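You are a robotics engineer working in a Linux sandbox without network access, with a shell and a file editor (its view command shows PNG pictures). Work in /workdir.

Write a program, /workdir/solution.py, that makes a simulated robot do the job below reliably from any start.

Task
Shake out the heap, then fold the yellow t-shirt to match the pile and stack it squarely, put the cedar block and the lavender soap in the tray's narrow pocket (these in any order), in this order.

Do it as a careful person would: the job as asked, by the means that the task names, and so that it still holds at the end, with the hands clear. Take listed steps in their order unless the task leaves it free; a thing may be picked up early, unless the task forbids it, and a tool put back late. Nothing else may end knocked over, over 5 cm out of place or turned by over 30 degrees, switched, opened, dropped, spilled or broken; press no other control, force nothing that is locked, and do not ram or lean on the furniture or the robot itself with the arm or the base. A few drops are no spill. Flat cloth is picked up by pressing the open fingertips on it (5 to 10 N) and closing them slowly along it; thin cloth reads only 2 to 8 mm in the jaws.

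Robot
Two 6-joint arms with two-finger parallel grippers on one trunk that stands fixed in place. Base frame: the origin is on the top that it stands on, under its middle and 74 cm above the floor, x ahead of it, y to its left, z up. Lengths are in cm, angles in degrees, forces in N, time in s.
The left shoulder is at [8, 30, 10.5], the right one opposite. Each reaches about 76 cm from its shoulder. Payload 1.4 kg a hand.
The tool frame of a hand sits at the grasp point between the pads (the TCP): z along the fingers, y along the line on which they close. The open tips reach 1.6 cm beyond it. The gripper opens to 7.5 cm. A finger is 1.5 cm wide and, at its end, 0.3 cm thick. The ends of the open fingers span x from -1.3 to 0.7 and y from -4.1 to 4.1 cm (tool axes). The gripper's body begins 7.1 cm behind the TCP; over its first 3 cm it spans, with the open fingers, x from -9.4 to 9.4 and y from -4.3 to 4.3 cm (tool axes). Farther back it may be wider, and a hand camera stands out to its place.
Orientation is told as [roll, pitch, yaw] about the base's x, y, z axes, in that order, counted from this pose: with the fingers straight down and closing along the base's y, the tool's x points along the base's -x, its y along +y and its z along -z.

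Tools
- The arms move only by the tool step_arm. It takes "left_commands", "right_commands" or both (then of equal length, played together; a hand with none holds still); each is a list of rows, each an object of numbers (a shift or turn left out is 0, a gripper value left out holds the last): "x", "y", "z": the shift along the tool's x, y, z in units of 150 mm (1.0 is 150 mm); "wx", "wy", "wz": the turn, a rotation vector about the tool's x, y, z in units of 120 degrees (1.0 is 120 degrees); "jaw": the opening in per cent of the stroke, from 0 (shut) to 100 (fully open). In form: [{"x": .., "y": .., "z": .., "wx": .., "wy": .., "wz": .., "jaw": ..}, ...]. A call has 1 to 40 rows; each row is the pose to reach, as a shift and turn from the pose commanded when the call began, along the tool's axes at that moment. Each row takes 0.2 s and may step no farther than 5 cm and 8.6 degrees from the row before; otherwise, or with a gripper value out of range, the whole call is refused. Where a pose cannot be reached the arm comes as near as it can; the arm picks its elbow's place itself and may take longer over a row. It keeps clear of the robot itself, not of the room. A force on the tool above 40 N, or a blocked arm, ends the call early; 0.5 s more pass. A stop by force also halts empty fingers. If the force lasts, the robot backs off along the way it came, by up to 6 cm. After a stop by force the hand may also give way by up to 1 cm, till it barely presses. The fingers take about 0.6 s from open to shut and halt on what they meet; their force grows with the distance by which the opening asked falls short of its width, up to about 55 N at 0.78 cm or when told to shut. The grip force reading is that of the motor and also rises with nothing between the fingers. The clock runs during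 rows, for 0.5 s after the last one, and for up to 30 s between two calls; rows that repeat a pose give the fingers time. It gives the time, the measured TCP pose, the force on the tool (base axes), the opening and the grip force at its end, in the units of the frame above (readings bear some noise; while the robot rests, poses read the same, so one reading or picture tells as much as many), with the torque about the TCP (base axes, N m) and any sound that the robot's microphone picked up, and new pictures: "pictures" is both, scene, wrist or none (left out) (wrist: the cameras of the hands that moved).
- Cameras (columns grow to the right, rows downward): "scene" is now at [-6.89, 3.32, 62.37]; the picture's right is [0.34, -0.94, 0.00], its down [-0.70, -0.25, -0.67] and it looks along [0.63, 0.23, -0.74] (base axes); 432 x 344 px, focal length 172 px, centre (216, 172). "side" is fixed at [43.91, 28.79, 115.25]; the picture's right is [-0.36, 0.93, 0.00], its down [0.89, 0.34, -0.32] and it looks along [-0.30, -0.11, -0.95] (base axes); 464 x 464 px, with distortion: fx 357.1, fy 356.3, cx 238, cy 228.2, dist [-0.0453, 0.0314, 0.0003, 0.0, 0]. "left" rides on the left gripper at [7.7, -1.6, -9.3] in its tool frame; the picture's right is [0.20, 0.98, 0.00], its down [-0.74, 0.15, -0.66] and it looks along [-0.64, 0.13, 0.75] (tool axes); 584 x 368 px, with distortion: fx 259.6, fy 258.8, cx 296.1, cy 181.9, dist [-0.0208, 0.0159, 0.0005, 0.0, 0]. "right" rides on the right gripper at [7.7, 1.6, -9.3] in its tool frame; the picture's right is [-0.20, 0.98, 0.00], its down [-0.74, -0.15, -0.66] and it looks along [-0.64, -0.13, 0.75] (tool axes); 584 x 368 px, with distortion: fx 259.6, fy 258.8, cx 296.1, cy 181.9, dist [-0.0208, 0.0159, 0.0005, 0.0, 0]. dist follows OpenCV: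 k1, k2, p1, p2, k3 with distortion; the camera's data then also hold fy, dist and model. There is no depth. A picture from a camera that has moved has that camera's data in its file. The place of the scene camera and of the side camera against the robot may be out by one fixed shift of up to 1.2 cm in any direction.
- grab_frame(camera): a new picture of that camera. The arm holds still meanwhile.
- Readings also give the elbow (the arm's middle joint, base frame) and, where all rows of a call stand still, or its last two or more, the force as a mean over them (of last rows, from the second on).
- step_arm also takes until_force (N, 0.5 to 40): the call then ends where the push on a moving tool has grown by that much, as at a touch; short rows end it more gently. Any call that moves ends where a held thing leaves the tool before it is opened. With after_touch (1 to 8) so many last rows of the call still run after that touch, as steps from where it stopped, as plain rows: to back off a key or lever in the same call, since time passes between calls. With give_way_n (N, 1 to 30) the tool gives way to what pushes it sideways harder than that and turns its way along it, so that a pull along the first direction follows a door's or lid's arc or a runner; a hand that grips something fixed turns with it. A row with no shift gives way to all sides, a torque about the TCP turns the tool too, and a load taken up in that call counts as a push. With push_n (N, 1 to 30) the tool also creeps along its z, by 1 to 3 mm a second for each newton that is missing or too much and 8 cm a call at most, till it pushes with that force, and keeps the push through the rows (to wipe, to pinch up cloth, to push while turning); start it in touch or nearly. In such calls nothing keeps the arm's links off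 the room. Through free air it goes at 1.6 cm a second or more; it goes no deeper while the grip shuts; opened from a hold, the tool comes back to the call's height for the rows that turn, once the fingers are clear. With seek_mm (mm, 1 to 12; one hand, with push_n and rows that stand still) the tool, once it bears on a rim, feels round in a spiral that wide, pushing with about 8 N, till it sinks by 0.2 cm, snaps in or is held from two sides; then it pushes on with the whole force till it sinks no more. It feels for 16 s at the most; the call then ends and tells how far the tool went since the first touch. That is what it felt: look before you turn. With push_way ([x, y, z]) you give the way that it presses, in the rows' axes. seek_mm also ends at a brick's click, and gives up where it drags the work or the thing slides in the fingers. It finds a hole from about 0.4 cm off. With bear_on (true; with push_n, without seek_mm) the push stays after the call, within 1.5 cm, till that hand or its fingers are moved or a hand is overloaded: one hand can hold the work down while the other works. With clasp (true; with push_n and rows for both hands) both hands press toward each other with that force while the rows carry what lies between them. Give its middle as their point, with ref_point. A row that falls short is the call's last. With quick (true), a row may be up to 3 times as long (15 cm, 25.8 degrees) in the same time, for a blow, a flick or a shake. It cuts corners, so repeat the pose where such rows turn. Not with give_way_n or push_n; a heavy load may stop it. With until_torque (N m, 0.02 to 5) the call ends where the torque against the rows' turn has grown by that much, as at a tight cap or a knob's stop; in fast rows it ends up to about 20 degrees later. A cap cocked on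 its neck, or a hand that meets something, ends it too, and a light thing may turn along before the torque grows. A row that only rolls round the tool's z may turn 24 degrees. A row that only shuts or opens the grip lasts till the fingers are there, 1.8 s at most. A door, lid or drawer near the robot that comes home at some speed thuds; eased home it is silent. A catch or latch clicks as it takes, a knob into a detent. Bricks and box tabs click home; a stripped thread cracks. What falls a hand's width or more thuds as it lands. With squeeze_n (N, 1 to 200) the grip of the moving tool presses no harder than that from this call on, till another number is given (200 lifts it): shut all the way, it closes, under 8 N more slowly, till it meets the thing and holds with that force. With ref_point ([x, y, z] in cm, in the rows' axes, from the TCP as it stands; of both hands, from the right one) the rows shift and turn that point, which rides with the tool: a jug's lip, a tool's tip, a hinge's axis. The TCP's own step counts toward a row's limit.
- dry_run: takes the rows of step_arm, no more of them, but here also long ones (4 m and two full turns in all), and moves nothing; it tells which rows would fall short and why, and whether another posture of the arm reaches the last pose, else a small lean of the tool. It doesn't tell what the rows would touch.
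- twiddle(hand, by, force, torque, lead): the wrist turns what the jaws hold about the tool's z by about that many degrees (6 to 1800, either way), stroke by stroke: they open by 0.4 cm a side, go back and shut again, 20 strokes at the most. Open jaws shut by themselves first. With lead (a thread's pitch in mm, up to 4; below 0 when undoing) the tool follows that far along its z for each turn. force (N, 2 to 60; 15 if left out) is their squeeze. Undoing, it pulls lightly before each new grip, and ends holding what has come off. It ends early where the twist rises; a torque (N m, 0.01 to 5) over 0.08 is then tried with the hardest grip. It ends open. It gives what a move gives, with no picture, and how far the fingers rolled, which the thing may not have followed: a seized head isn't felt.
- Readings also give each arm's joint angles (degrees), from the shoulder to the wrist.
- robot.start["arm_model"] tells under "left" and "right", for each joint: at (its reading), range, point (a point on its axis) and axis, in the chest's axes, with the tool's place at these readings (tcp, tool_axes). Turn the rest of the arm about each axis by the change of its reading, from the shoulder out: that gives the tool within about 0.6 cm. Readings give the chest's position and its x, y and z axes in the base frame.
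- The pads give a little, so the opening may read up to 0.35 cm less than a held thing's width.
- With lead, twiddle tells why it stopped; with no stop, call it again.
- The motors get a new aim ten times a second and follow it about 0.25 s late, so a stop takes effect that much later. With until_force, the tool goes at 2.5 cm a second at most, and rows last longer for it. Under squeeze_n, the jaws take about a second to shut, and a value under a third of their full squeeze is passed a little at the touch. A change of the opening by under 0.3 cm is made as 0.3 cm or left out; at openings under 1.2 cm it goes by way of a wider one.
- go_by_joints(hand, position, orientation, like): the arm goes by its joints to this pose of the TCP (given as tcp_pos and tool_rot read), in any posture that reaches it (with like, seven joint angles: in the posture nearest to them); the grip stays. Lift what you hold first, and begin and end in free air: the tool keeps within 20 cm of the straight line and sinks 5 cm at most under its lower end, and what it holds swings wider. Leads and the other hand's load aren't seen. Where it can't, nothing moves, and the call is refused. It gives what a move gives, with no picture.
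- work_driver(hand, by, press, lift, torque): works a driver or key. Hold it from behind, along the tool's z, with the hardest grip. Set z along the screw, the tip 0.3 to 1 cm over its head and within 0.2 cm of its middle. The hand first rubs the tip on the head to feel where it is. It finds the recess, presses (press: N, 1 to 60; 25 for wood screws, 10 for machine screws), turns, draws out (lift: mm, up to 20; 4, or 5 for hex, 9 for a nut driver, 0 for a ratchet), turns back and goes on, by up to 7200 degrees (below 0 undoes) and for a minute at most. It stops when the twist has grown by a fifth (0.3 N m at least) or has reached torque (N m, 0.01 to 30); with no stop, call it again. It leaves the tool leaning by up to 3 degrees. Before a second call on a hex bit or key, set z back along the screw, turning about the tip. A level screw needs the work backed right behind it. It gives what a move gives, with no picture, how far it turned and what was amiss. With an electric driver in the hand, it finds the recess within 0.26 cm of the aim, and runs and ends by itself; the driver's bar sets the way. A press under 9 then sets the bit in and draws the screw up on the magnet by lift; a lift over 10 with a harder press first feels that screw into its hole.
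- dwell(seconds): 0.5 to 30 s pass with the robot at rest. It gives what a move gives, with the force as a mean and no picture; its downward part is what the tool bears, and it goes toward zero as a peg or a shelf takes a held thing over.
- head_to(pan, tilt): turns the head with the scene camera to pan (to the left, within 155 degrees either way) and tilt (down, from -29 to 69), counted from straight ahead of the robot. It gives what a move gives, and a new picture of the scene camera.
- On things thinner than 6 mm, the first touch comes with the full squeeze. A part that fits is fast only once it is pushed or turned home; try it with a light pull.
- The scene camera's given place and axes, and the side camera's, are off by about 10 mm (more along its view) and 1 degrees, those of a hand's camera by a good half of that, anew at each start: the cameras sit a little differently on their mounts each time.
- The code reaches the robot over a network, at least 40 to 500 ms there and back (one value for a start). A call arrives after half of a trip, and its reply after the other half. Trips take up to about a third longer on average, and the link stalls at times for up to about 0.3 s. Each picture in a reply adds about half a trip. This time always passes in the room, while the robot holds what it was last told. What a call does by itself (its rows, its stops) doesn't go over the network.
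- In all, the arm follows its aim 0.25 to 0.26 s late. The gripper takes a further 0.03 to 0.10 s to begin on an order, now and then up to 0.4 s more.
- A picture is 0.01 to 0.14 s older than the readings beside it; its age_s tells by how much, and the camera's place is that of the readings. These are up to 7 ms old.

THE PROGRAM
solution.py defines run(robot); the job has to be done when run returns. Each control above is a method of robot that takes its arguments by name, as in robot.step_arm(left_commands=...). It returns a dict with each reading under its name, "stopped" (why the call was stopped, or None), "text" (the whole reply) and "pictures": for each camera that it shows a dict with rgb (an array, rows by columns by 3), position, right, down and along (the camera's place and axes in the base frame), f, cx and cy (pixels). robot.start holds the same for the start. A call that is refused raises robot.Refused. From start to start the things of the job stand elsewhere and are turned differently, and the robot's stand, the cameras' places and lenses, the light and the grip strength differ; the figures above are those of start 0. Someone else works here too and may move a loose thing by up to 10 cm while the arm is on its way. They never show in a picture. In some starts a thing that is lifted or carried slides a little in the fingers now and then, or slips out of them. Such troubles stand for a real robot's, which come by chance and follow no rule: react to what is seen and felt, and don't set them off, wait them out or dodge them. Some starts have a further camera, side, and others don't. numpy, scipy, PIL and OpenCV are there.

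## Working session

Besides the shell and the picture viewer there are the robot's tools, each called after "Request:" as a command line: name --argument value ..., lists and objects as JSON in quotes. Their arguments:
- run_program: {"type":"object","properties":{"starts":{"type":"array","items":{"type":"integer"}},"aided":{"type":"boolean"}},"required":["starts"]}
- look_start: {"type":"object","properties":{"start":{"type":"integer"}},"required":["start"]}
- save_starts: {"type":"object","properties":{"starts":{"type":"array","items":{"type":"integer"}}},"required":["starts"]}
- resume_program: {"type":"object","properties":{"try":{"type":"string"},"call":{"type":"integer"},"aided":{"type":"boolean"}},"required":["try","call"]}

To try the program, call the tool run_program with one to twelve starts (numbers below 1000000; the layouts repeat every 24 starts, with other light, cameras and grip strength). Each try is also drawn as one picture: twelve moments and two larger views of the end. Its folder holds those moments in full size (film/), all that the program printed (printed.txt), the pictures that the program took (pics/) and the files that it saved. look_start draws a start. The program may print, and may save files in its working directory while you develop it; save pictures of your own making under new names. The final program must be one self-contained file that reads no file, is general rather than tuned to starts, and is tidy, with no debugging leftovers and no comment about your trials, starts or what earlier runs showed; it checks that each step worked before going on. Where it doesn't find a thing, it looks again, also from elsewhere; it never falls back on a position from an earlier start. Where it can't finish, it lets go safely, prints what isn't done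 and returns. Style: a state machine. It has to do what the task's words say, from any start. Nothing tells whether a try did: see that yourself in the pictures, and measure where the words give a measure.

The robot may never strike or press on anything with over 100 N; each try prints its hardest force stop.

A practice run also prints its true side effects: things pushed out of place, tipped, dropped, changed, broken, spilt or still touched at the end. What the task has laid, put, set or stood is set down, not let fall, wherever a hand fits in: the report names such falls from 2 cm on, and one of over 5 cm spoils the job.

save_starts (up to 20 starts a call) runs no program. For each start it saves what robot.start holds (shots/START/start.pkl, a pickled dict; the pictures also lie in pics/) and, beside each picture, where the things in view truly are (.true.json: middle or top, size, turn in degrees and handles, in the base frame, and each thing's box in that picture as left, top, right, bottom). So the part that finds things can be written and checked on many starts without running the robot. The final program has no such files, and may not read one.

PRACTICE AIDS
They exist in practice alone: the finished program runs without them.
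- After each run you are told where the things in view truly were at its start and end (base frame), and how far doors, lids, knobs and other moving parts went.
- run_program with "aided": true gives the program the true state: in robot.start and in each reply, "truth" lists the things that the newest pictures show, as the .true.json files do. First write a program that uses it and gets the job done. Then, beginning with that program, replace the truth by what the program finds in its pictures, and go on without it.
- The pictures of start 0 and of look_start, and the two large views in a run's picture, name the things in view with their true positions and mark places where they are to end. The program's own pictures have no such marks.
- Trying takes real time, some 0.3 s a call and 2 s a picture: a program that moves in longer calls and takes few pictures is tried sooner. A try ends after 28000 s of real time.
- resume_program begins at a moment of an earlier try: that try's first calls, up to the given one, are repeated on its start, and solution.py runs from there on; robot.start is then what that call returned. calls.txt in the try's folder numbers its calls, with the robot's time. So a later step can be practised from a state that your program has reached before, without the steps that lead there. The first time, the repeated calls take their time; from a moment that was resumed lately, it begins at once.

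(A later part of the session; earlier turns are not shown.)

```bash
cd /workdir; cat src/d_move.py; cat src/c_shape.py
```

```text
# ---------------------------------------------------------------- arms
# A pose is (x, y, z, yaw, pitch, roll). With pitch the fingers point ahead along the yaw's heading and
# both tips stay level; with roll they point to the left of it, along the line on which they close.

DOWN = np.diag([-1.0, 1, -1])
SHOULDER = {hand: vec(6, 30 * SIDE[hand], 10.5) for hand in HANDS}
UPPER_ARM, FOREARM, WRIST, HAND, CRANK = 26.4, 25.22, 7.4, 16.63, 4.4
JOINT_RANGE = vec(-148, -88, 19, -74, 2, -118), vec(173, 118, 161, 101.7, 178, 118)
REST, SAG = vec(39.7, 29.5, 12), 0.8                    # where the left TCP is as it reads, but for this sag
ERROR_SPREAD = vec(0.6, 0.5, 0.5, 2.5, 1.7, 2.7, 0.3, 0.3, 0.5, 0.35, 0.35, 0.35)   # six joints, then the camera's mount
TIPS = 1.6                                              # how far the fingertips reach beyond the TCP


def pose(place, z, yaw=0.0, pitch=0.0, roll=0.0):
    return vec(place[0], place[1], z, yaw, pitch, roll)


def posture(hand, place, axes):
    """The six joint angles, in radians, that bring the tool to a place with these axes."""
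    x, z = axes[..., 0], axes[..., 2]
    wrist = place - CRANK * x - HAND * z - SHOULDER[hand]
    swing = np.arctan2(wrist[..., 1], wrist[..., 0])
    cos, sin = np.cos(swing), np.sin(swing)
    dip = wrapped(np.arctan2(z[..., 0] * cos + z[..., 1] * sin, z[..., 2]) - np.pi / 2, 2 * np.pi) + np.pi / 2
    out, up = np.hypot(wrist[..., 0], wrist[..., 1]) - 2 - WRIST * np.sin(dip), wrist[..., 2] - WRIST * np.cos(dip)
    elbow = np.arccos(np.clip((out ** 2 + up ** 2 - UPPER_ARM ** 2 - FOREARM ** 2) / (2 * UPPER_ARM * FOREARM), -1, 1))
    lift = np.arctan2(out, up) - np.arctan2(FOREARM * np.sin(elbow), UPPER_ARM + FOREARM * np.cos(elbow))
    aside = np.pi / 2 + np.arcsin(np.clip(z[..., 1] * cos - z[..., 0] * sin, -1, 1))
    unrolled = np.stack([cos * np.cos(dip), sin * np.cos(dip), -np.sin(dip)], -1)
    roll = np.arctan2((x * np.cross(z, unrolled)).sum(-1), (x * unrolled).sum(-1))
    return np.stack([swing, lift, elbow, dip - lift - elbow, aside, roll], -1)


def tool_at(hand, joints):
    """The tool's place and axes at these joint angles."""
    swing, lift, elbow, bend, aside, roll = np.moveaxis(joints, -1, 0)[..., None]
    way = lambda dip: np.concatenate([np.sin(dip) * np.cos(swing), np.sin(dip) * np.sin(swing), np.cos(dip)], -1)
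    dip, level = lift + elbow + bend, way(0 * lift + np.pi / 2)
    wrist = SHOULDER[hand] + 2 * level + UPPER_ARM * way(lift) + FOREARM * way(lift + elbow) + WRIST * way(dip)
    z = np.sin(aside) * way(dip) - np.cos(aside) * np.cross((0, 0, 1), level)
    x = np.cos(roll) * way(dip + np.pi / 2) + np.sin(roll) * np.cross(z, way(dip + np.pi / 2))
    return wrist + CRANK * x + HAND * z, np.stack([x, np.cross(z, x), z], -1)


def deviation(hand, place, axes, offsets):
    """The shift and the turn from where the tool reads to where it is, when the joints are off by these angles."""
    def change(joints, offsets):
        (read, read_axes), (true, true_axes) = tool_at(hand, joints), tool_at(hand, joints + np.radians(offsets))
        return true - read, true_axes @ np.swapaxes(read_axes, -1, -2)

    rest = REST * (1, SIDE[hand], 1)
    farther = np.linalg.norm((place - SHOULDER[hand])[..., :2], axis=-1) - np.linalg.norm((rest - SHOULDER[hand])[:2])
    shift, turn = change(posture(hand, place, axes), offsets + np.multiply.outer(farther, (0, 0.02, 0, 0, 0, 0)))
    return shift - change(posture(hand, rest, DOWN), offsets)[0] - (0, 0, SAG), turn


def hand_picture(hand, tool, data, errors):
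    """A hand camera's picture from its true place, given the tool's pose as read and the arm's errors."""
    shift, turn = deviation(hand, *tool, errors[:6])
    axes = {name: turn @ data[name] for name in ("right", "down", "along")}
    return Picture({**data, **axes, "position": tool[0] + shift + turn @ (data["position"] - tool[0])}, errors[6:])


def arm_errors(hand, sights):
    """The errors that best explain these sights of known places: (tool, picture's data, places, pixels)."""
    def misses(errors):
        return np.concatenate([(hand_picture(hand, tool, data, errors).pixels(places) - pixels).ravel()
                               for tool, data, places, pixels in sights] + [errors / ERROR_SPREAD])

    start = least_squares(misses, np.zeros(12), loss="soft_l1", f_scale=3).x
    return least_squares(misses, start, loss="cauchy", f_scale=3).x


def joint_margin(hand, place, axes):
    """By how many degrees the arm's joints stay inside their range; negative where it cannot reach."""
    joints = np.degrees(posture(hand, place, axes)) * (-SIDE[hand], 1, 1, 1, 1, 1)
    return np.minimum(joints - JOINT_RANGE[0], JOINT_RANGE[1] - joints).min(-1)


def plain_axes(poses):
    return Rotation.from_euler("ZYX", np.asarray(poses)[..., 3:] * (1, -1, 1), degrees=True).as_matrix() @ DOWN


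def tool_axes(hand, poses):
    """The tool's axes for each pose, leaning away from the shoulder as far as reaching it takes."""
    away = poses[:, :2] - SHOULDER[hand][:2]
    pivot = np.c_[away[:, 1], -away[:, 0], np.zeros(len(poses))] / np.linalg.norm(away, axis=1)[:, None]
    upright, leans = plain_axes(poses), np.radians(np.arange(0, 110, 3.0))
    trials = Rotation.from_rotvec((pivot[:, None] * leans[:, None]).reshape(-1, 3)).as_matrix()
    spare = joint_margin(hand, poses[:, None, :3], trials.reshape(len(poses), -1, 3, 3) @ upright[:, None]) - 3
    first = np.where((spare >= 0).any(1), (spare >= 0).argmax(1), spare.argmax(1))
    rows, before = np.arange(len(poses)), np.maximum(first - 1, 0)
    back = np.clip(spare[rows, first] / (spare[rows, first] - spare[rows, before] + 1e-9), 0, 1)
    lean = leans[first] - back * (leans[first] - leans[before])
    return Rotation.from_rotvec(pivot * lean[:, None]).as_matrix() @ upright


def by_tips(hand, wanted):
    """The pose that brings the fingertips, rather than the TCP, over the wanted place."""
    return wanted - np.r_[TIPS * tool_axes(hand, wanted[None])[0, :2, 2], 0, 0, 0, 0]


def row_between(start, end):
    shift = start[1].T @ (end[0] - start[0]) / 15
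    turn = np.degrees(Rotation.from_matrix(start[1].T @ end[1]).as_rotvec()) / 120
    return dict(zip(("x", "y", "z", "wx", "wy", "wz"), map(float, np.r_[shift, turn])))


class Arms:
    """Keeps track of what each hand was last told, since all rows count from that."""

    def __init__(self, robot):
        self.robot, self.reading = robot, robot.start
        self.errors = {hand: np.zeros(12) for hand in HANDS}
        self.aim = {hand: self.measured(hand) for hand in HANDS}
        self.pose = {hand: self.measured_pose(hand) for hand in HANDS}
        self.unsure = set(HANDS)

    def measured(self, hand):
        axes = Rotation.from_euler("xyz", self.reading[hand + "_tool_rot"], degrees=True).as_matrix() @ DOWN
        return np.array(self.reading[hand + "_tcp_pos"], float), axes

    def measured_pose(self, hand):
        roll, pitch, yaw = self.reading[hand + "_tool_rot"]
        return np.r_[self.reading[hand + "_tcp_pos"], yaw, -pitch, roll] + self.correction(hand, *self.measured(hand))

    def correction(self, hand, place, axes):
        """What a pose as read lacks in place and yaw. Heights still leave out the sag that all poses share."""
        shift, turn = deviation(hand, place, axes, self.errors[hand][:6])
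        yaw = Rotation.from_matrix(turn).as_rotvec(degrees=True)[..., 2:]
        return np.concatenate([shift + (0, 0, SAG), yaw * (1, 0, 0)], -1)

    def aims(self, hand, poses):
        """The places and axes to ask for, so that the tool comes to these poses."""
        poses = np.array(poses, float)
        poses -= self.correction(hand, poses[:, :3], tool_axes(hand, poses))
        return poses[:, :3], tool_axes(hand, poses)

    def picture(self, hand):
        return hand_picture(hand, self.measured(hand), self.reading["pictures"][hand], self.errors[hand])

    def opening(self, hand):
        return self.reading[hand + "_opening"]

    def call(self, name, **arguments):
        self.reading = {**self.reading, "stopped": None, **getattr(self.robot, name)(**arguments)}
        return self.reading

    def step(self, rows, **options):
        """Plays one call of (place, axes, jaw) rows for each hand.

        A row that falls short is the call's last: gives how many rows ran, and by how much that one fell short.
        """
        commands = {hand + "_commands": [dict(row_between(self.aim[hand], row), **row[2]) for row in rows[hand]]
                    for hand in rows}
        reply = self.call("step_arm", **commands, **options)
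        short = re.findall(r"(\w+) hand out of reach.*?row (\d+).*?short by ([\d.]+) cm and ([\d.]+)", reply["text"])
        count = min([int(row) for _, row, _, _ in short] + [len(one) for one in rows.values()])
        for hand in rows:
            self.aim[hand] = rows[hand][count - 1][:2]
            if reply["stopped"] or hand + " hand out of reach" in reply["text"]:
                self.aim[hand] = self.measured(hand)
                self.unsure.add(hand)
        return count, np.inf if reply["stopped"] else max([0] + [float(cm) + float(turn) / 10 for _, _, cm, turn in short])

    def settle(self, hand):
        """In free air: sets the hand's aim outright, after a call has left it in doubt."""
        (place,), (axes,) = self.aims(hand, [self.pose[hand]])
        angles = Rotation.from_matrix(axes @ DOWN).as_euler("xyz", degrees=True)
        reply = self.call("go_by_joints", hand=hand, position=place.tolist(), orientation=angles.tolist())
        if reply["stopped"]:
            self.aim[hand], self.pose[hand] = self.measured(hand), self.measured_pose(hand)
            raise Trouble("the %s arm was stopped" % hand)
        self.aim[hand] = place, axes
        self.unsure.discard(hand)

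    def can_reach(self, ways):
        """Whether the hands can pass through these poses without meeting the robot."""
        commands = {hand + "_commands": [row_between(self.aim[hand], row) for row in zip(*self.aims(hand, way))]
                    for hand, way in ways.items()}
        return "fall short" not in self.robot.dry_run(**commands)["text"]


class Motion:
    """A way for one or both hands, built leg by leg and then played."""

    def __init__(self, arms, hands):
        self.arms, self.grip, self.quick = arms, {hand: {} for hand in hands}, False
        self.pose = {hand: arms.pose[hand] for hand in hands}
        self.last = {hand: arms.aim[hand] for hand in hands}
        self.rows = {hand: [] for hand in hands}

    def jaw(self, cm, hands=HANDS):
        self.grip.update({hand: {"jaw": float(np.clip(cm / 0.075, 0, 100))} for hand in self.grip if hand in hands})
        return self

    def to(self, poses, speed=24):
        """On to these poses, at so many cm a second at the most."""
        step, turn = speed / 5, np.radians(8.3 if speed < 25 else min(speed / 2.5, 24))
        self.quick |= speed >= 25
        places, turns, effort = {}, {}, 1e-6
        for hand in self.rows:
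            way = np.linspace(self.pose[hand], poses.get(hand, self.pose[hand]), 25)
            points, axes = self.arms.aims(hand, way[1:])
            places[hand] = np.vstack([self.last[hand][0], points])
            turns[hand] = Rotation.from_matrix(np.concatenate([[self.last[hand][1]], axes]))
            effort = np.maximum(effort, np.linalg.norm(np.diff(places[hand], axis=0), axis=1) / step)
            effort = np.maximum(effort, (turns[hand][:-1].inv() * turns[hand][1:]).magnitude() / turn)
            self.pose[hand] = way[-1]
        run = np.r_[0, np.cumsum(effort)]
        marks = np.linspace(0, run[-1], int(np.ceil(run[-1])) + 1)[1:]
        for hand in self.rows:
            stops = np.stack([np.interp(marks, run, places[hand][:, i]) for i in range(3)], -1)
            self.rows[hand] += [(*row, self.grip[hand]) for row in zip(stops, Slerp(run, turns[hand])(marks).as_matrix())]
            self.last[hand] = self.rows[hand][-1][:2]
        return self

    def travel(self, poses):
        """On through free air, giving the arms' own shoulders a wide berth."""
        bends = {}
        for hand, end in poses.items():
            start = self.pose[hand]
            share = (SHOULDER[hand][1] - start[1]) / (end[1] - start[1] + 1e-9)
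            bend = start + share * (end - start)
            if 0 < share < 1 and bend[0] < 25:
                bends[hand] = np.r_[25, bend[1], max(bend[2], 11), bend[3:]]
        if bends:
            self.to({hand: bends.get(hand, (self.pose[hand] + end) / 2) for hand, end in poses.items()}, 50)
        return self.to(poses, 50)

    def by(self, x=0.0, y=0.0, z=0.0, speed=24):
        return self.to({hand: self.pose[hand] + (x, y, z, 0, 0, 0) for hand in self.rows}, speed)

    def wait(self, rows):
        """Rows that all but stand still, so that each takes its usual time whatever the fingers do."""
        for hand, (place, axes) in self.last.items():
            self.rows[hand] += [(place + (0, 0, 0.06 * (i % 2)), axes, self.grip[hand]) for i in range(rows - 1, -1, -1)]
        return self

    def shut(self, rows):
        """Fingers that rub on cloth close slowly, and stay where they are when the call ends."""
        for hand, (place, axes) in self.jaw(0).last.items():
            self.rows[hand].append((place, axes, self.grip[hand]))
        return self.wait(rows)

    def play(self, pictures=None, slack=1.0, **options):
        """Tells whether the hands got to the end with no stop, and no row falling short by more than the slack."""
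        done, count = 0, len(next(iter(self.rows.values())))
        while done < count:
            options.update({"quick": True} if self.quick else {})
            options.update({"pictures": pictures} if pictures and done + 40 >= count else {})
            ran, short = self.arms.step({hand: rows[done:done + 40] for hand, rows in self.rows.items()}, **options)
            if short > slack:
                self.arms.pose.update({hand: self.arms.measured_pose(hand) for hand in self.rows})
                return False
            done, self.quick = done + ran, self.quick or short > 0
        self.arms.pose.update(self.pose)
        return True


# ---------------------------------------------------------------- outlines

def resampled(outline, step=0.25):
    """A closed outline as evenly spaced, lightly smoothed points that run anticlockwise."""
    if cv2.contourArea(outline.astype(np.float32), oriented=True) < 0:
        outline = outline[::-1]
    ring = ndimage.gaussian_filter1d(outline, 1.2, axis=0, mode="wrap")
    ring = np.vstack([ring, ring[:1]])
    run = np.r_[0, np.cumsum(np.linalg.norm(np.diff(ring, axis=0), axis=1))]
    return np.stack([np.interp(np.arange(0, run[-1], step), run, ring[:, i]) for i in (0, 1)], -1)


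def corners(ring, arm=2.5, least=35):
    """The outward corners of a resampled outline: (point, outward direction, bend)."""
    n = int(arm / 0.25)
    before, after = ring - np.roll(ring, n, 0), np.roll(ring, -n, 0) - ring
    bend = wrapped(np.degrees(np.arctan2(after[:, 1], after[:, 0]) - np.arctan2(before[:, 1], before[:, 0])))
    peaks = np.flatnonzero((bend == ndimage.maximum_filter1d(bend, n, mode="wrap")) & (bend > least))
    return [(ring[i], unit(unit(before[i]) - unit(after[i])), bend[i]) for i in peaks]


def opposite_tips(ring, eye):
    """Two sharp corners far apart, left one first. What lies behind a heap counts less: it may be the heap's top."""
    found, middle = corners(ring), ring.mean(0)
    away = unit(middle - eye[:2])

    def merit(a, b):
        behind = sum(max(0, (p - middle) @ away) for p in (a[0], b[0]))
        return np.linalg.norm(a[0] - b[0]) + 0.06 * (min(a[2], 90) + min(b[2], 90)) - 0.35 * behind

    pairs = [(a, b) for a in found for b in found if a[0][1] > b[0][1] + 6]
    if not pairs:
        raise Trouble("the shirt shows no corners to take")
    return max(pairs, key=lambda pair: merit(*pair))


def side_line(points, normal, span):
    """The straight edge that bounds these points towards `normal`, within a span to the left of it: (normal, offset)."""
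    along, out = points @ left_of(normal), points @ normal
    stations = [s for s in np.arange(*span, 0.5) if (np.abs(along - s) < 0.25).any()]
    if len(stations) < 6:
        raise Trouble("an edge of the shirt is not in view")
    (a, b), _ = fit_line(np.array(stations), np.array([out[np.abs(along - s) < 0.25].max() for s in stations]))
    return unit(normal - b * left_of(normal)), a / np.hypot(1, b)


def hull_moments(points):
    """The middle, the stretch (two numbers for its amount and direction) and the area of the points' hull."""
    m = cv2.moments(cv2.convexHull(np.float32(points)))
    area = m["m00"] + 1e-9
    return vec(m["m10"], m["m01"]) / area, vec(m["mu20"] - m["mu02"], 2 * m["mu11"]) / area, area


def small_things(plan, name, where):
    """What looks like the named thing, on any of its faces: (misfit, middle, yaw of its length), the best first."""
    like = plan.likeness(name, 20) * (plan.light > np.median(plan.light[plan.seen]) - 0.8) * where
    tinted, found = (plan.likeness(name, 90) > 0.5) & where, []
    signs = np.array([(a, b, c) for a in (-0.5, 0.5) for b in (-0.5, 0.5) for c in (-0.5, 0.5)])
    for part in plan.blobs(plan.closed(like > 0.5, 1.2), 5):
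        part = ndimage.binary_fill_holes(part | tinted & (cv2.dilate(part.astype(np.uint8), plan.disc(0.75)) > 0))
        middle, stretch, area = hull_moments(plan.points(part))
        slant, fits = (middle - plan.eye[:2]) / (plan.eye[2] - plan.z), []
        for odds, order in ((0, [0, 1, 2]), (0.7, [0, 2, 1]), (0.9, [1, 2, 0])):
            length, width, height = vec(*THINGS[name])[order]
            scale = (plan.eye[2] - plan.z) / (plan.eye[2] - height / 2)
            for yaw in range(0, 180, 2):
                model = hull_moments(scale * signs @ [length * heading(yaw), width * heading(yaw + 90), height * slant])
                misfit = np.linalg.norm(model[1] - stretch) + 2 * abs(np.log(area / model[2])) + 2 * (1 - like[part].mean())
                fits.append((odds + misfit, middle - (height / 2 - plan.z) * slant, yaw))
        found.append(min(fits, key=lambda fit: fit[0]))
    return sorted(found, key=lambda thing: thing[0])
```

```bash
cd /workdir; cat src/b_see.py; cat dev/stub_main.py; cat dev/ed.py; cat dev/wrap.py
```

```text
# ---------------------------------------------------------------- pictures

# Colours as (log red/green, log blue/green), counted from the table's own colour.
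TINTS = {"shirt": (0.29, -0.57), "block": (0.58, -0.15), "soap": (0.19, 0.33), "pile": (0.23, 0.38),
         "tray": (0.2, 0.08)}
PLATE_X, PLATE_Y, PLATE_Z = (2.6, 9.3), 20.0, 0.2     # inner ends of the arms' mounting plates
PLATE_HOLES = np.array([(x, y, 0.1) for y in (21, 25) for x in (4, 8)])
Box = namedtuple("Box", "middle yaw size contrast")    # size: along the yaw's heading and across it


class Picture:
    """A camera picture with its pose; `mount` is a correction (shift, turn) in the camera's axes."""

    def __init__(self, data, mount=np.zeros(6)):
        self.data = data
        axes = np.array([data["right"], data["down"], data["along"]], float).T
        self.position = np.array(data["position"], float) + axes @ mount[:3]
        self.axes = axes @ Rotation.from_rotvec(np.radians(mount[3:])).as_matrix()
        self.matrix = np.array([[data["f"], 0, data["cx"]], [0, data.get("fy", data["f"]), data["cy"]], [0, 0, 1]])
        self.distortion = np.array(data.get("dist", np.zeros(5)), float)

    def pixels(self, points):
        x, y, z = np.moveaxis((np.asarray(points, float) - self.position) @ self.axes, -1, 0)
        z = np.maximum(z, 1e-3)
        x, y = np.clip(x / z, -3, 3), np.clip(y / z, -3, 3)
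        k1, k2, p1, p2, k3 = self.distortion
        r = x * x + y * y
        gain = 1 + r * (k1 + r * (k2 + r * k3))
        x, y = x * gain + 2 * p1 * x * y + p2 * (r + 2 * x * x), y * gain + p1 * (r + 2 * y * y) + 2 * p2 * x * y
        return np.stack([x, y], -1) * self.matrix.diagonal()[:2] + self.matrix[:2, 2]

    def rays(self, pixels):
        flat = cv2.undistortPoints(np.array(pixels, float).reshape(-1, 1, 2), self.matrix, self.distortion)[:, 0]
        return np.c_[flat, np.ones(len(flat))] @ self.axes.T

    def places(self, pixels, z):
        rays = self.rays(pixels)
        return self.position[:2] + rays[:, :2] * ((z - self.position[2]) / rays[:, 2])[:, None]


class Plan:
    """A picture redrawn from above on the level z: rows run along x, columns along y."""

    def __init__(self, picture, xs, ys, z, table_tint=(0, 0), cell=0.25):
        self.origin, self.cell, self.z, self.eye = vec(xs[0], ys[0]), cell, z, picture.position
        self.x, self.y = np.meshgrid(np.arange(*xs, cell), np.arange(*ys, cell), indexing="ij")
        u, v = np.moveaxis(picture.pixels(np.dstack([self.x, self.y, 0 * self.x + z])).astype(np.float32), -1, 0)
        rgb = np.asarray(picture.data["rgb"], np.float32)
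        self.seen = (u > 1) & (v > 1) & (u < rgb.shape[1] - 2) & (v < rgb.shape[0] - 2)
        self.rgb = cv2.remap(cv2.GaussianBlur(rgb, (0, 0), 0.5), u, v, cv2.INTER_LINEAR, None, cv2.BORDER_REPLICATE)
        red, self.light, blue = np.moveaxis(np.log(self.rgb + 6), -1, 0)
        self.red, self.blue = red - self.light - table_tint[0], blue - self.light - table_tint[1]

    def points(self, mask):
        return np.c_[self.x[mask], self.y[mask]]

    def sample(self, field, points):
        cells = np.moveaxis((np.asarray(points, float) - self.origin) / self.cell, -1, 0)
        return ndimage.map_coordinates(np.asarray(field, np.float32), cells, order=1, mode="nearest")

    def smooth(self, field, cm):
        return cv2.GaussianBlur(np.asarray(field, np.float32), (0, 0), cm / self.cell)

    def disc(self, radius):
        return cv2.getStructuringElement(cv2.MORPH_ELLIPSE, (2 * round(radius / self.cell) + 1,) * 2)

    def opened(self, mask, radius):
        return cv2.morphologyEx(mask.astype(np.uint8), cv2.MORPH_OPEN, self.disc(radius)) > 0

    def closed(self, mask, radius):
        return cv2.morphologyEx(mask.astype(np.uint8), cv2.MORPH_CLOSE, self.disc(radius)) > 0

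    def area(self, mask):
        return mask.sum() * self.cell ** 2

    def blobs(self, mask, least):
        """The connected parts of a mask that are at least so large, largest first."""
        count, labels, stats, _ = cv2.connectedComponentsWithStats(mask.astype(np.uint8))
        order = sorted(range(1, count), key=lambda i: -stats[i, cv2.CC_STAT_AREA])
        return [labels == i for i in order if stats[i, cv2.CC_STAT_AREA] * self.cell ** 2 >= least]

    def outline(self, mask):
        contours, _ = cv2.findContours(mask.astype(np.uint8), cv2.RETR_EXTERNAL, cv2.CHAIN_APPROX_NONE)
        return max(contours, key=len)[:, 0, ::-1] * self.cell + self.origin

    def likeness(self, name, spread=22):
        """What share of the way from the table's colour to the named one each place shows."""
        tint = vec(*TINTS[name])
        along = (self.red * tint[0] + self.blue * tint[1]) / (tint @ tint)
        off = wrapped(np.degrees(np.arctan2(self.blue, self.red)) - bearing(tint))
        return np.clip(along, 0, 1) * (self.seen & (np.abs(off) < spread))

    def box(self, field, middle, yaw, size, heights, reach, swing, give=0.0):
        """Fits an upright box to where `field` is high, within a reach and a swing of the guess.

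        Its sides may give by so much from the size. Gives middle, yaw, size and the contrast at the sides.
        """
        steps = np.arange(-round(reach * 10), round(reach * 10) + 1) / 10
        allowed = np.abs(steps[:, None] + steps) <= give + 0.01
        fits = []
        for turn in yaw + np.linspace(-swing, swing, 25):
            drops = []
            for side in range(4):
                normal, half, breadth = heading(turn + 90 * side), size[side % 2] / 2, size[1 - side % 2] / 2
                z = heights[int((self.eye[:2] - middle) @ normal < half)]
                rim = middle + (half + steps)[:, None, None] * normal + np.linspace(-0.75, 0.75, 14)[:, None] * breadth * left_of(normal)
                rim = self.eye[:2] + (rim - self.eye[:2]) * (self.eye[2] - self.z) / (self.eye[2] - z)
                drops.append(sum(self.sample(field, rim - d * normal) - self.sample(field, rim + d * normal) for d in (0.2, 0.5)).mean(1) / 2)
            pairs = [np.where(allowed, drops[axis][:, None] + drops[axis + 2], -9) for axis in (0, 1)]
            moved = np.array([steps[list(np.unravel_index(pair.argmax(), pair.shape))] for pair in pairs])
            shift = (moved[:, 0] - moved[:, 1]) / 2
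            fits.append(Box(middle + shift[0] * heading(turn) + shift[1] * heading(turn + 90), turn,
                            size + moved.sum(1), sum(pair.max() for pair in pairs) / 4))
        return max(fits, key=lambda fit: fit.contrast)

    def frame(self, lines, middle, yaw, reach, swing):
        """Fits a frame of thin bright lines, within a reach and a swing of the guess: (middle, yaw, contrast).

        `lines` gives the offsets of those that cross the yaw's heading, and of those that run along it.
        """
        steps, fits = np.arange(-reach, reach, 0.1), []
        for turn in yaw + np.arange(-swing, swing + 0.1, 0.5):
            place, contrast = middle, 0
            for axis, offsets in enumerate(lines):
                normal = heading(turn + 90 * axis)
                run = np.linspace(-0.8, 0.8, 30)[:, None] * max(lines[1 - axis]) * left_of(normal)
                at = place + np.add.outer(steps, offsets)[..., None, None] * normal + run
                sides = [self.sample(self.light, at) - self.sample(self.light, at + d * normal) for d in (-0.7, 0.7)]
                ridges = np.clip(np.minimum(*sides) + sum(sides) / 4, -0.05, 0.3).mean((1, 2))
                place, contrast = place + steps[ridges.argmax()] * normal, contrast + ridges.max() / 2
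            fits.append(Box(place, turn, None, contrast))
        return max(fits, key=lambda fit: fit.contrast)

    def greenest(self):
        """The table's colour, where it fills a good part of the plan."""
        red, blue = self.smooth(self.red, 0.5)[self.seen], self.smooth(self.blue, 0.5)[self.seen]
        bare = red < np.percentile(red, 20) + 0.05
        return vec(np.median(red[bare]), np.median(blue[bare]))


def fit_line(u, v, keep=0.7):
    """v = a + b u through the points that agree best; gives (a, b) and those points."""
    chosen = np.abs(v - np.median(v)) <= np.quantile(np.abs(v - np.median(v)), keep)
    for _ in range(5):
        b, a = np.polyfit(u[chosen], v[chosen], 1)
        miss = np.abs(v - a - b * u)
        chosen = miss <= max(np.quantile(miss, keep), 0.15)
    return (a, b), chosen


def plate_end(picture, tint, side):
    """The pixel of the middle of a mounting plate's inner end."""
    plan = Plan(picture, (-5, 17), sorted((side * 12, side * 32)), PLATE_Z, tint, cell=0.1)
    bare = plan.light - 1.5 * np.clip(plan.red + plan.blue, -0.1, 0.35)
    middle, half = vec(np.mean(PLATE_X), side * PLATE_Y), np.ptp(PLATE_X) / 2
    shifts = np.stack(np.meshgrid(*[np.arange(-4.5, 4.5, 0.1)] * 2), -1).reshape(-1, 1, 2)
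    end = [(x, 0) for x in np.linspace(0.6 - half, half - 0.6, 12)]
    edges = [(end, (0, -side))] + [([(s * half, side * y) for y in np.linspace(0.6, 4, 8)], (s, 0)) for s in (1, -1)]
    score = 0
    for points, normal in edges:
        at, step = middle + shifts + points, 0.25 * vec(*normal)
        score = score + np.sqrt(np.maximum((plan.sample(bare, at + step) - plan.sample(bare, at - step)).mean(1), 0))
    return picture.pixels(np.r_[middle + shifts[score.argmax(), 0], PLATE_Z])


def plate_holes(picture, side):
    """The places and the pixels of those screw holes in a mounting plate that a hand's camera shows."""
    plan, holes = Plan(picture, (-4, 16), sorted((side * 14, side * 32)), 0.1, cell=0.1), PLATE_HOLES * (1, side, 1)
    light = plan.smooth(plan.light, 0.12)
    spots = np.clip(light - cv2.morphologyEx(light, cv2.MORPH_OPEN, plan.disc(0.6)), 0, 0.35) * plan.seen
    middle, shifts = holes[:, :2].mean(0), np.stack(np.meshgrid(*[np.arange(-6, 6, 0.15)] * 2), -1).reshape(-1, 1, 2)
    trials = np.vstack([middle + shifts + scale * (holes[:, :2] - middle) @ np.array([heading(turn), heading(turn + 90)])
                        for turn in range(-9, 10, 3) for scale in (0.93, 1, 1.07)])
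    found = []
    for hole, place in zip(holes, trials[np.sqrt(plan.sample(plan.smooth(spots, 0.2), trials)).sum(1).argmax()]):
        weights = np.maximum(spots - 0.08, 0) * (np.hypot(plan.x - place[0], plan.y - place[1]) < 0.65)
        if plan.area(weights) > 0.015:
            found.append((hole, picture.pixels([np.average(field, weights=weights) for field in (plan.x, plan.y)] + [hole[2]])))
    return [np.array(column) for column in zip(*found)] if len(found) > 2 else None


def table_edge(picture, tint, axis, sign, span):
    """Pixels on a straight edge of the table: the front one (axis 0, sign 1) or the right one (1, -1)."""
    plan = Plan(picture, (-16, 76), (-76, 34), 0, tint)
    table = np.hypot(plan.smooth(plan.red, 0.4), plan.smooth(plan.blue, 0.4)) < 0.13
    normal, along = sign * np.eye(2)[axis], np.arange(*span, 0.5)
    lines = np.stack(np.meshgrid(np.arange(28, 70, 0.25), np.arange(-0.07, 0.071, 0.01)), -1).reshape(-1, 2)
    rims = (lines[:, :1] + lines[:, 1:] * along)[..., None] * normal + along[:, None] * np.eye(2)[1 - axis]
    drops = plan.sample(plan.light, rims - 0.7 * normal) - plan.sample(plan.light, rims + 0.7 * normal)
    drops = np.clip(drops, 0, 0.8) * plan.sample(table & plan.seen, rims - 1.5 * normal)
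    best = drops.sum(1).argmax()
    rim, steps = rims[best][drops[best] > 0.5 * drops[best].max()], np.arange(-1.2, 1.21, 0.1)
    falls = np.maximum(-np.diff(plan.sample(np.exp(plan.light), rim[:, None] + steps[:, None] * normal)), 0) ** 2
    rim = rim + (falls @ (steps[1:] - 0.05) / (falls.sum(1) + 1e-6))[:, None] * normal
    rim = rim[fit_line(rim[:, 1 - axis], rim[:, axis])[1]]
    return picture.pixels(np.c_[rim, np.zeros(len(rim))])


def calibrate(data):
    """From a view of the table: the head camera's mounting error, the table's colour, front x and right y."""
    picture = Picture(data)
    tint = Plan(picture, (-6, 32), (-19, 19), 0).greenest()
    ends = [plate_end(picture, tint, side) for side in (1, -1)]
    front, right = table_edge(picture, tint, 0, 1, (-34, 30)), table_edge(picture, tint, 1, -1, (-12, 48))

    def misses(mount):
        trial = Picture(data, mount)
        plates = trial.places(ends, PLATE_Z) - [(np.mean(PLATE_X), side * PLATE_Y) for side in (1, -1)]
        xs, ys = trial.places(front, 0)[:, 0], trial.places(right, 0)[:, 1]
        return np.r_[plates.ravel() / 0.12, (xs - xs.mean()) / (0.04 * len(xs) ** 0.5),
                     (ys - ys.mean()) / (0.06 * len(ys) ** 0.5), mount / [0.7, 0.7, 1.1, 0.7, 0.7, 0.7]]

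    mount = least_squares(misses, np.zeros(6)).x
    picture = Picture(data, mount)
    return mount, tint, picture.places(front, 0)[:, 0].mean(), picture.places(right, 0)[:, 1].mean()
import sys; sys.path.insert(0,'/workdir/dev')
from wrap import *
SET=dict()
A=dict(inset=0.4,gap=3.2,stop='draw_out',yaw2=10,snap='scene'); B=dict(inset=1.5,gap=3.8,stop='fold_near',yaw2=10,snap='scene')
VAR=[A,B]*6
@safe
def run(robot):
    G,R=load(robot); V=G['V']; V.update(VAR[number()//24%12]); log(V)
    for f in ('gapcheck',): exec(compile(open('/workdir/dev/%s.py'%f).read(),f,'exec'),G)
    init=G['Job'].__init__
    def start(job,robot): init(job,robot); job.__dict__.update({k:G['np'].array(v) for k,v in SET.items()})
    G['Job'].__init__=start
    if V.get('stop'): setattr(G['Job'],V['stop'],lambda job:None)
    G['run'](R)
import re
class Ed:
    def __init__(s,f='/workdir/src/e_job.py'): s.f=f; s.s=open(f).read()
    def rep(s,a,b):
        assert s.s.count(a)>=1,a
        s.s=s.s.replace(a,b,1)
    def method(s,name,new):
        m=re.search(r'    def %s\(.*?(?=\n\n    def |\n\n    # ----|\n\n\n\S|\n\Z)'%name,s.s,re.S); assert m,name
        s.s=s.s[:m.start()]+new.strip('\n')+s.s[m.end():]
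    def func(s,name,new):
        m=re.search(r'(?<=\n)def %s\(.*?(?=\n\n\n\S|\n\Z)'%name,s.s,re.S); assert m,name
        s.s=s.s[:m.start()]+new.strip('\n')+s.s[m.end():]
    def save(s): open(s.f,'w').write(s.s)
"""Development harness: logs calls and truth, takes side pictures."""
import glob,os,time,traceback,builtins,numpy as np
def log(*a):
    with open('log.txt','a') as f: builtins.print(*a,file=f)
def number(): return int(os.getcwd().split('start')[-1].split('_')[0])
class Logged:
    def __init__(s,r,side=True): s.r=r;s.start=r.start;s.Refused=r.Refused;s.n=0;s.t0=time.time();s.side=side;s.truth={};s.take(r.start);s.job=None
    def take(s,r):
        for t in r.get('truth') or []:
            if t['name']!='folded t-shirt' or t['centre'][2]>2.5: s.truth[t['name']]=t
    def __getattr__(s,name):
        def f(**k):
            r=getattr(s.r,name)(**k); s.n+=1; s.take(r)
            import sys; fr=sys._getframe(1); names=[]
            while fr:
                if isinstance(fr.f_locals.get('self'),s.Job) and not fr.f_code.co_name.startswith('<'): names.append(fr.f_code.co_name)
                fr=fr.f_back
            if name=='dry_run':
                pass
                if 'fall short' in r['text']: log('   dry',' / '.join(l[:110] for l in r['text'].replace('hand would fall short','').replace('the arm would meet','').split('\n') if 'row' in l))
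                return r
            line=f"[{s.n}] {name[:4]} {'/'.join(names[::-1])} t={r.get('time_s')} real={time.time()-s.t0:.0f}"+(' STOP:'+str(r['stopped']) if r.get('stopped') else '')
            for h in('left','right'):
                if k.get(h+'_commands') or k.get('hand')==h:
                    line+=f" | {h[0]} {np.round(r[h+'_tcp_pos'],1).tolist()} {np.round(r[h+'_tool_rot']).astype(int).tolist()} F{np.round(r[h+'_contact_force']).astype(int).tolist()} o{r[h+'_opening']} g{r[h+'_finger_force']:.0f}"
            if name!='grab_frame': log(line.replace(', ',','))
            for l in r.get('text','').split('\n'):
                if l and (not l.startswith(('taken','time_s','left','right','chest','head','stop')) or ' hand ' in l): log('   >',l[:260])
            if s.side and 'scene' in r['pictures'] and s.n>4 and names[-1] not in('survey','clear_area'):
                r2=s.r.grab_frame(camera='side'); s.n+=1; s.take(r2)
                t=s.truth.get('yellow t-shirt')
                if t: log('   shirt',str([t.get('own_corners'),'neck',t.get('neck'),'open',t.get('lies_open'),'top',t.get('top_z')]).replace(' ',''))
            return r
        return f
def load(robot,**k):
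    G={}
    for f in sorted(glob.glob('/workdir/src/[a-z]_*.py')): exec(compile(open(f).read(),f,'exec'),G)
    G['print']=log
    if type(robot).__name__=='M2': robot.patch(G)
    R=Logged(robot,**k); R.Job=G['Job']; return G,R
def safe(f):
    def g(robot):
        try: f(robot)
        except Exception as e: log(traceback.format_exc()); builtins.print('EXC',repr(e)[:200])
    return g
```

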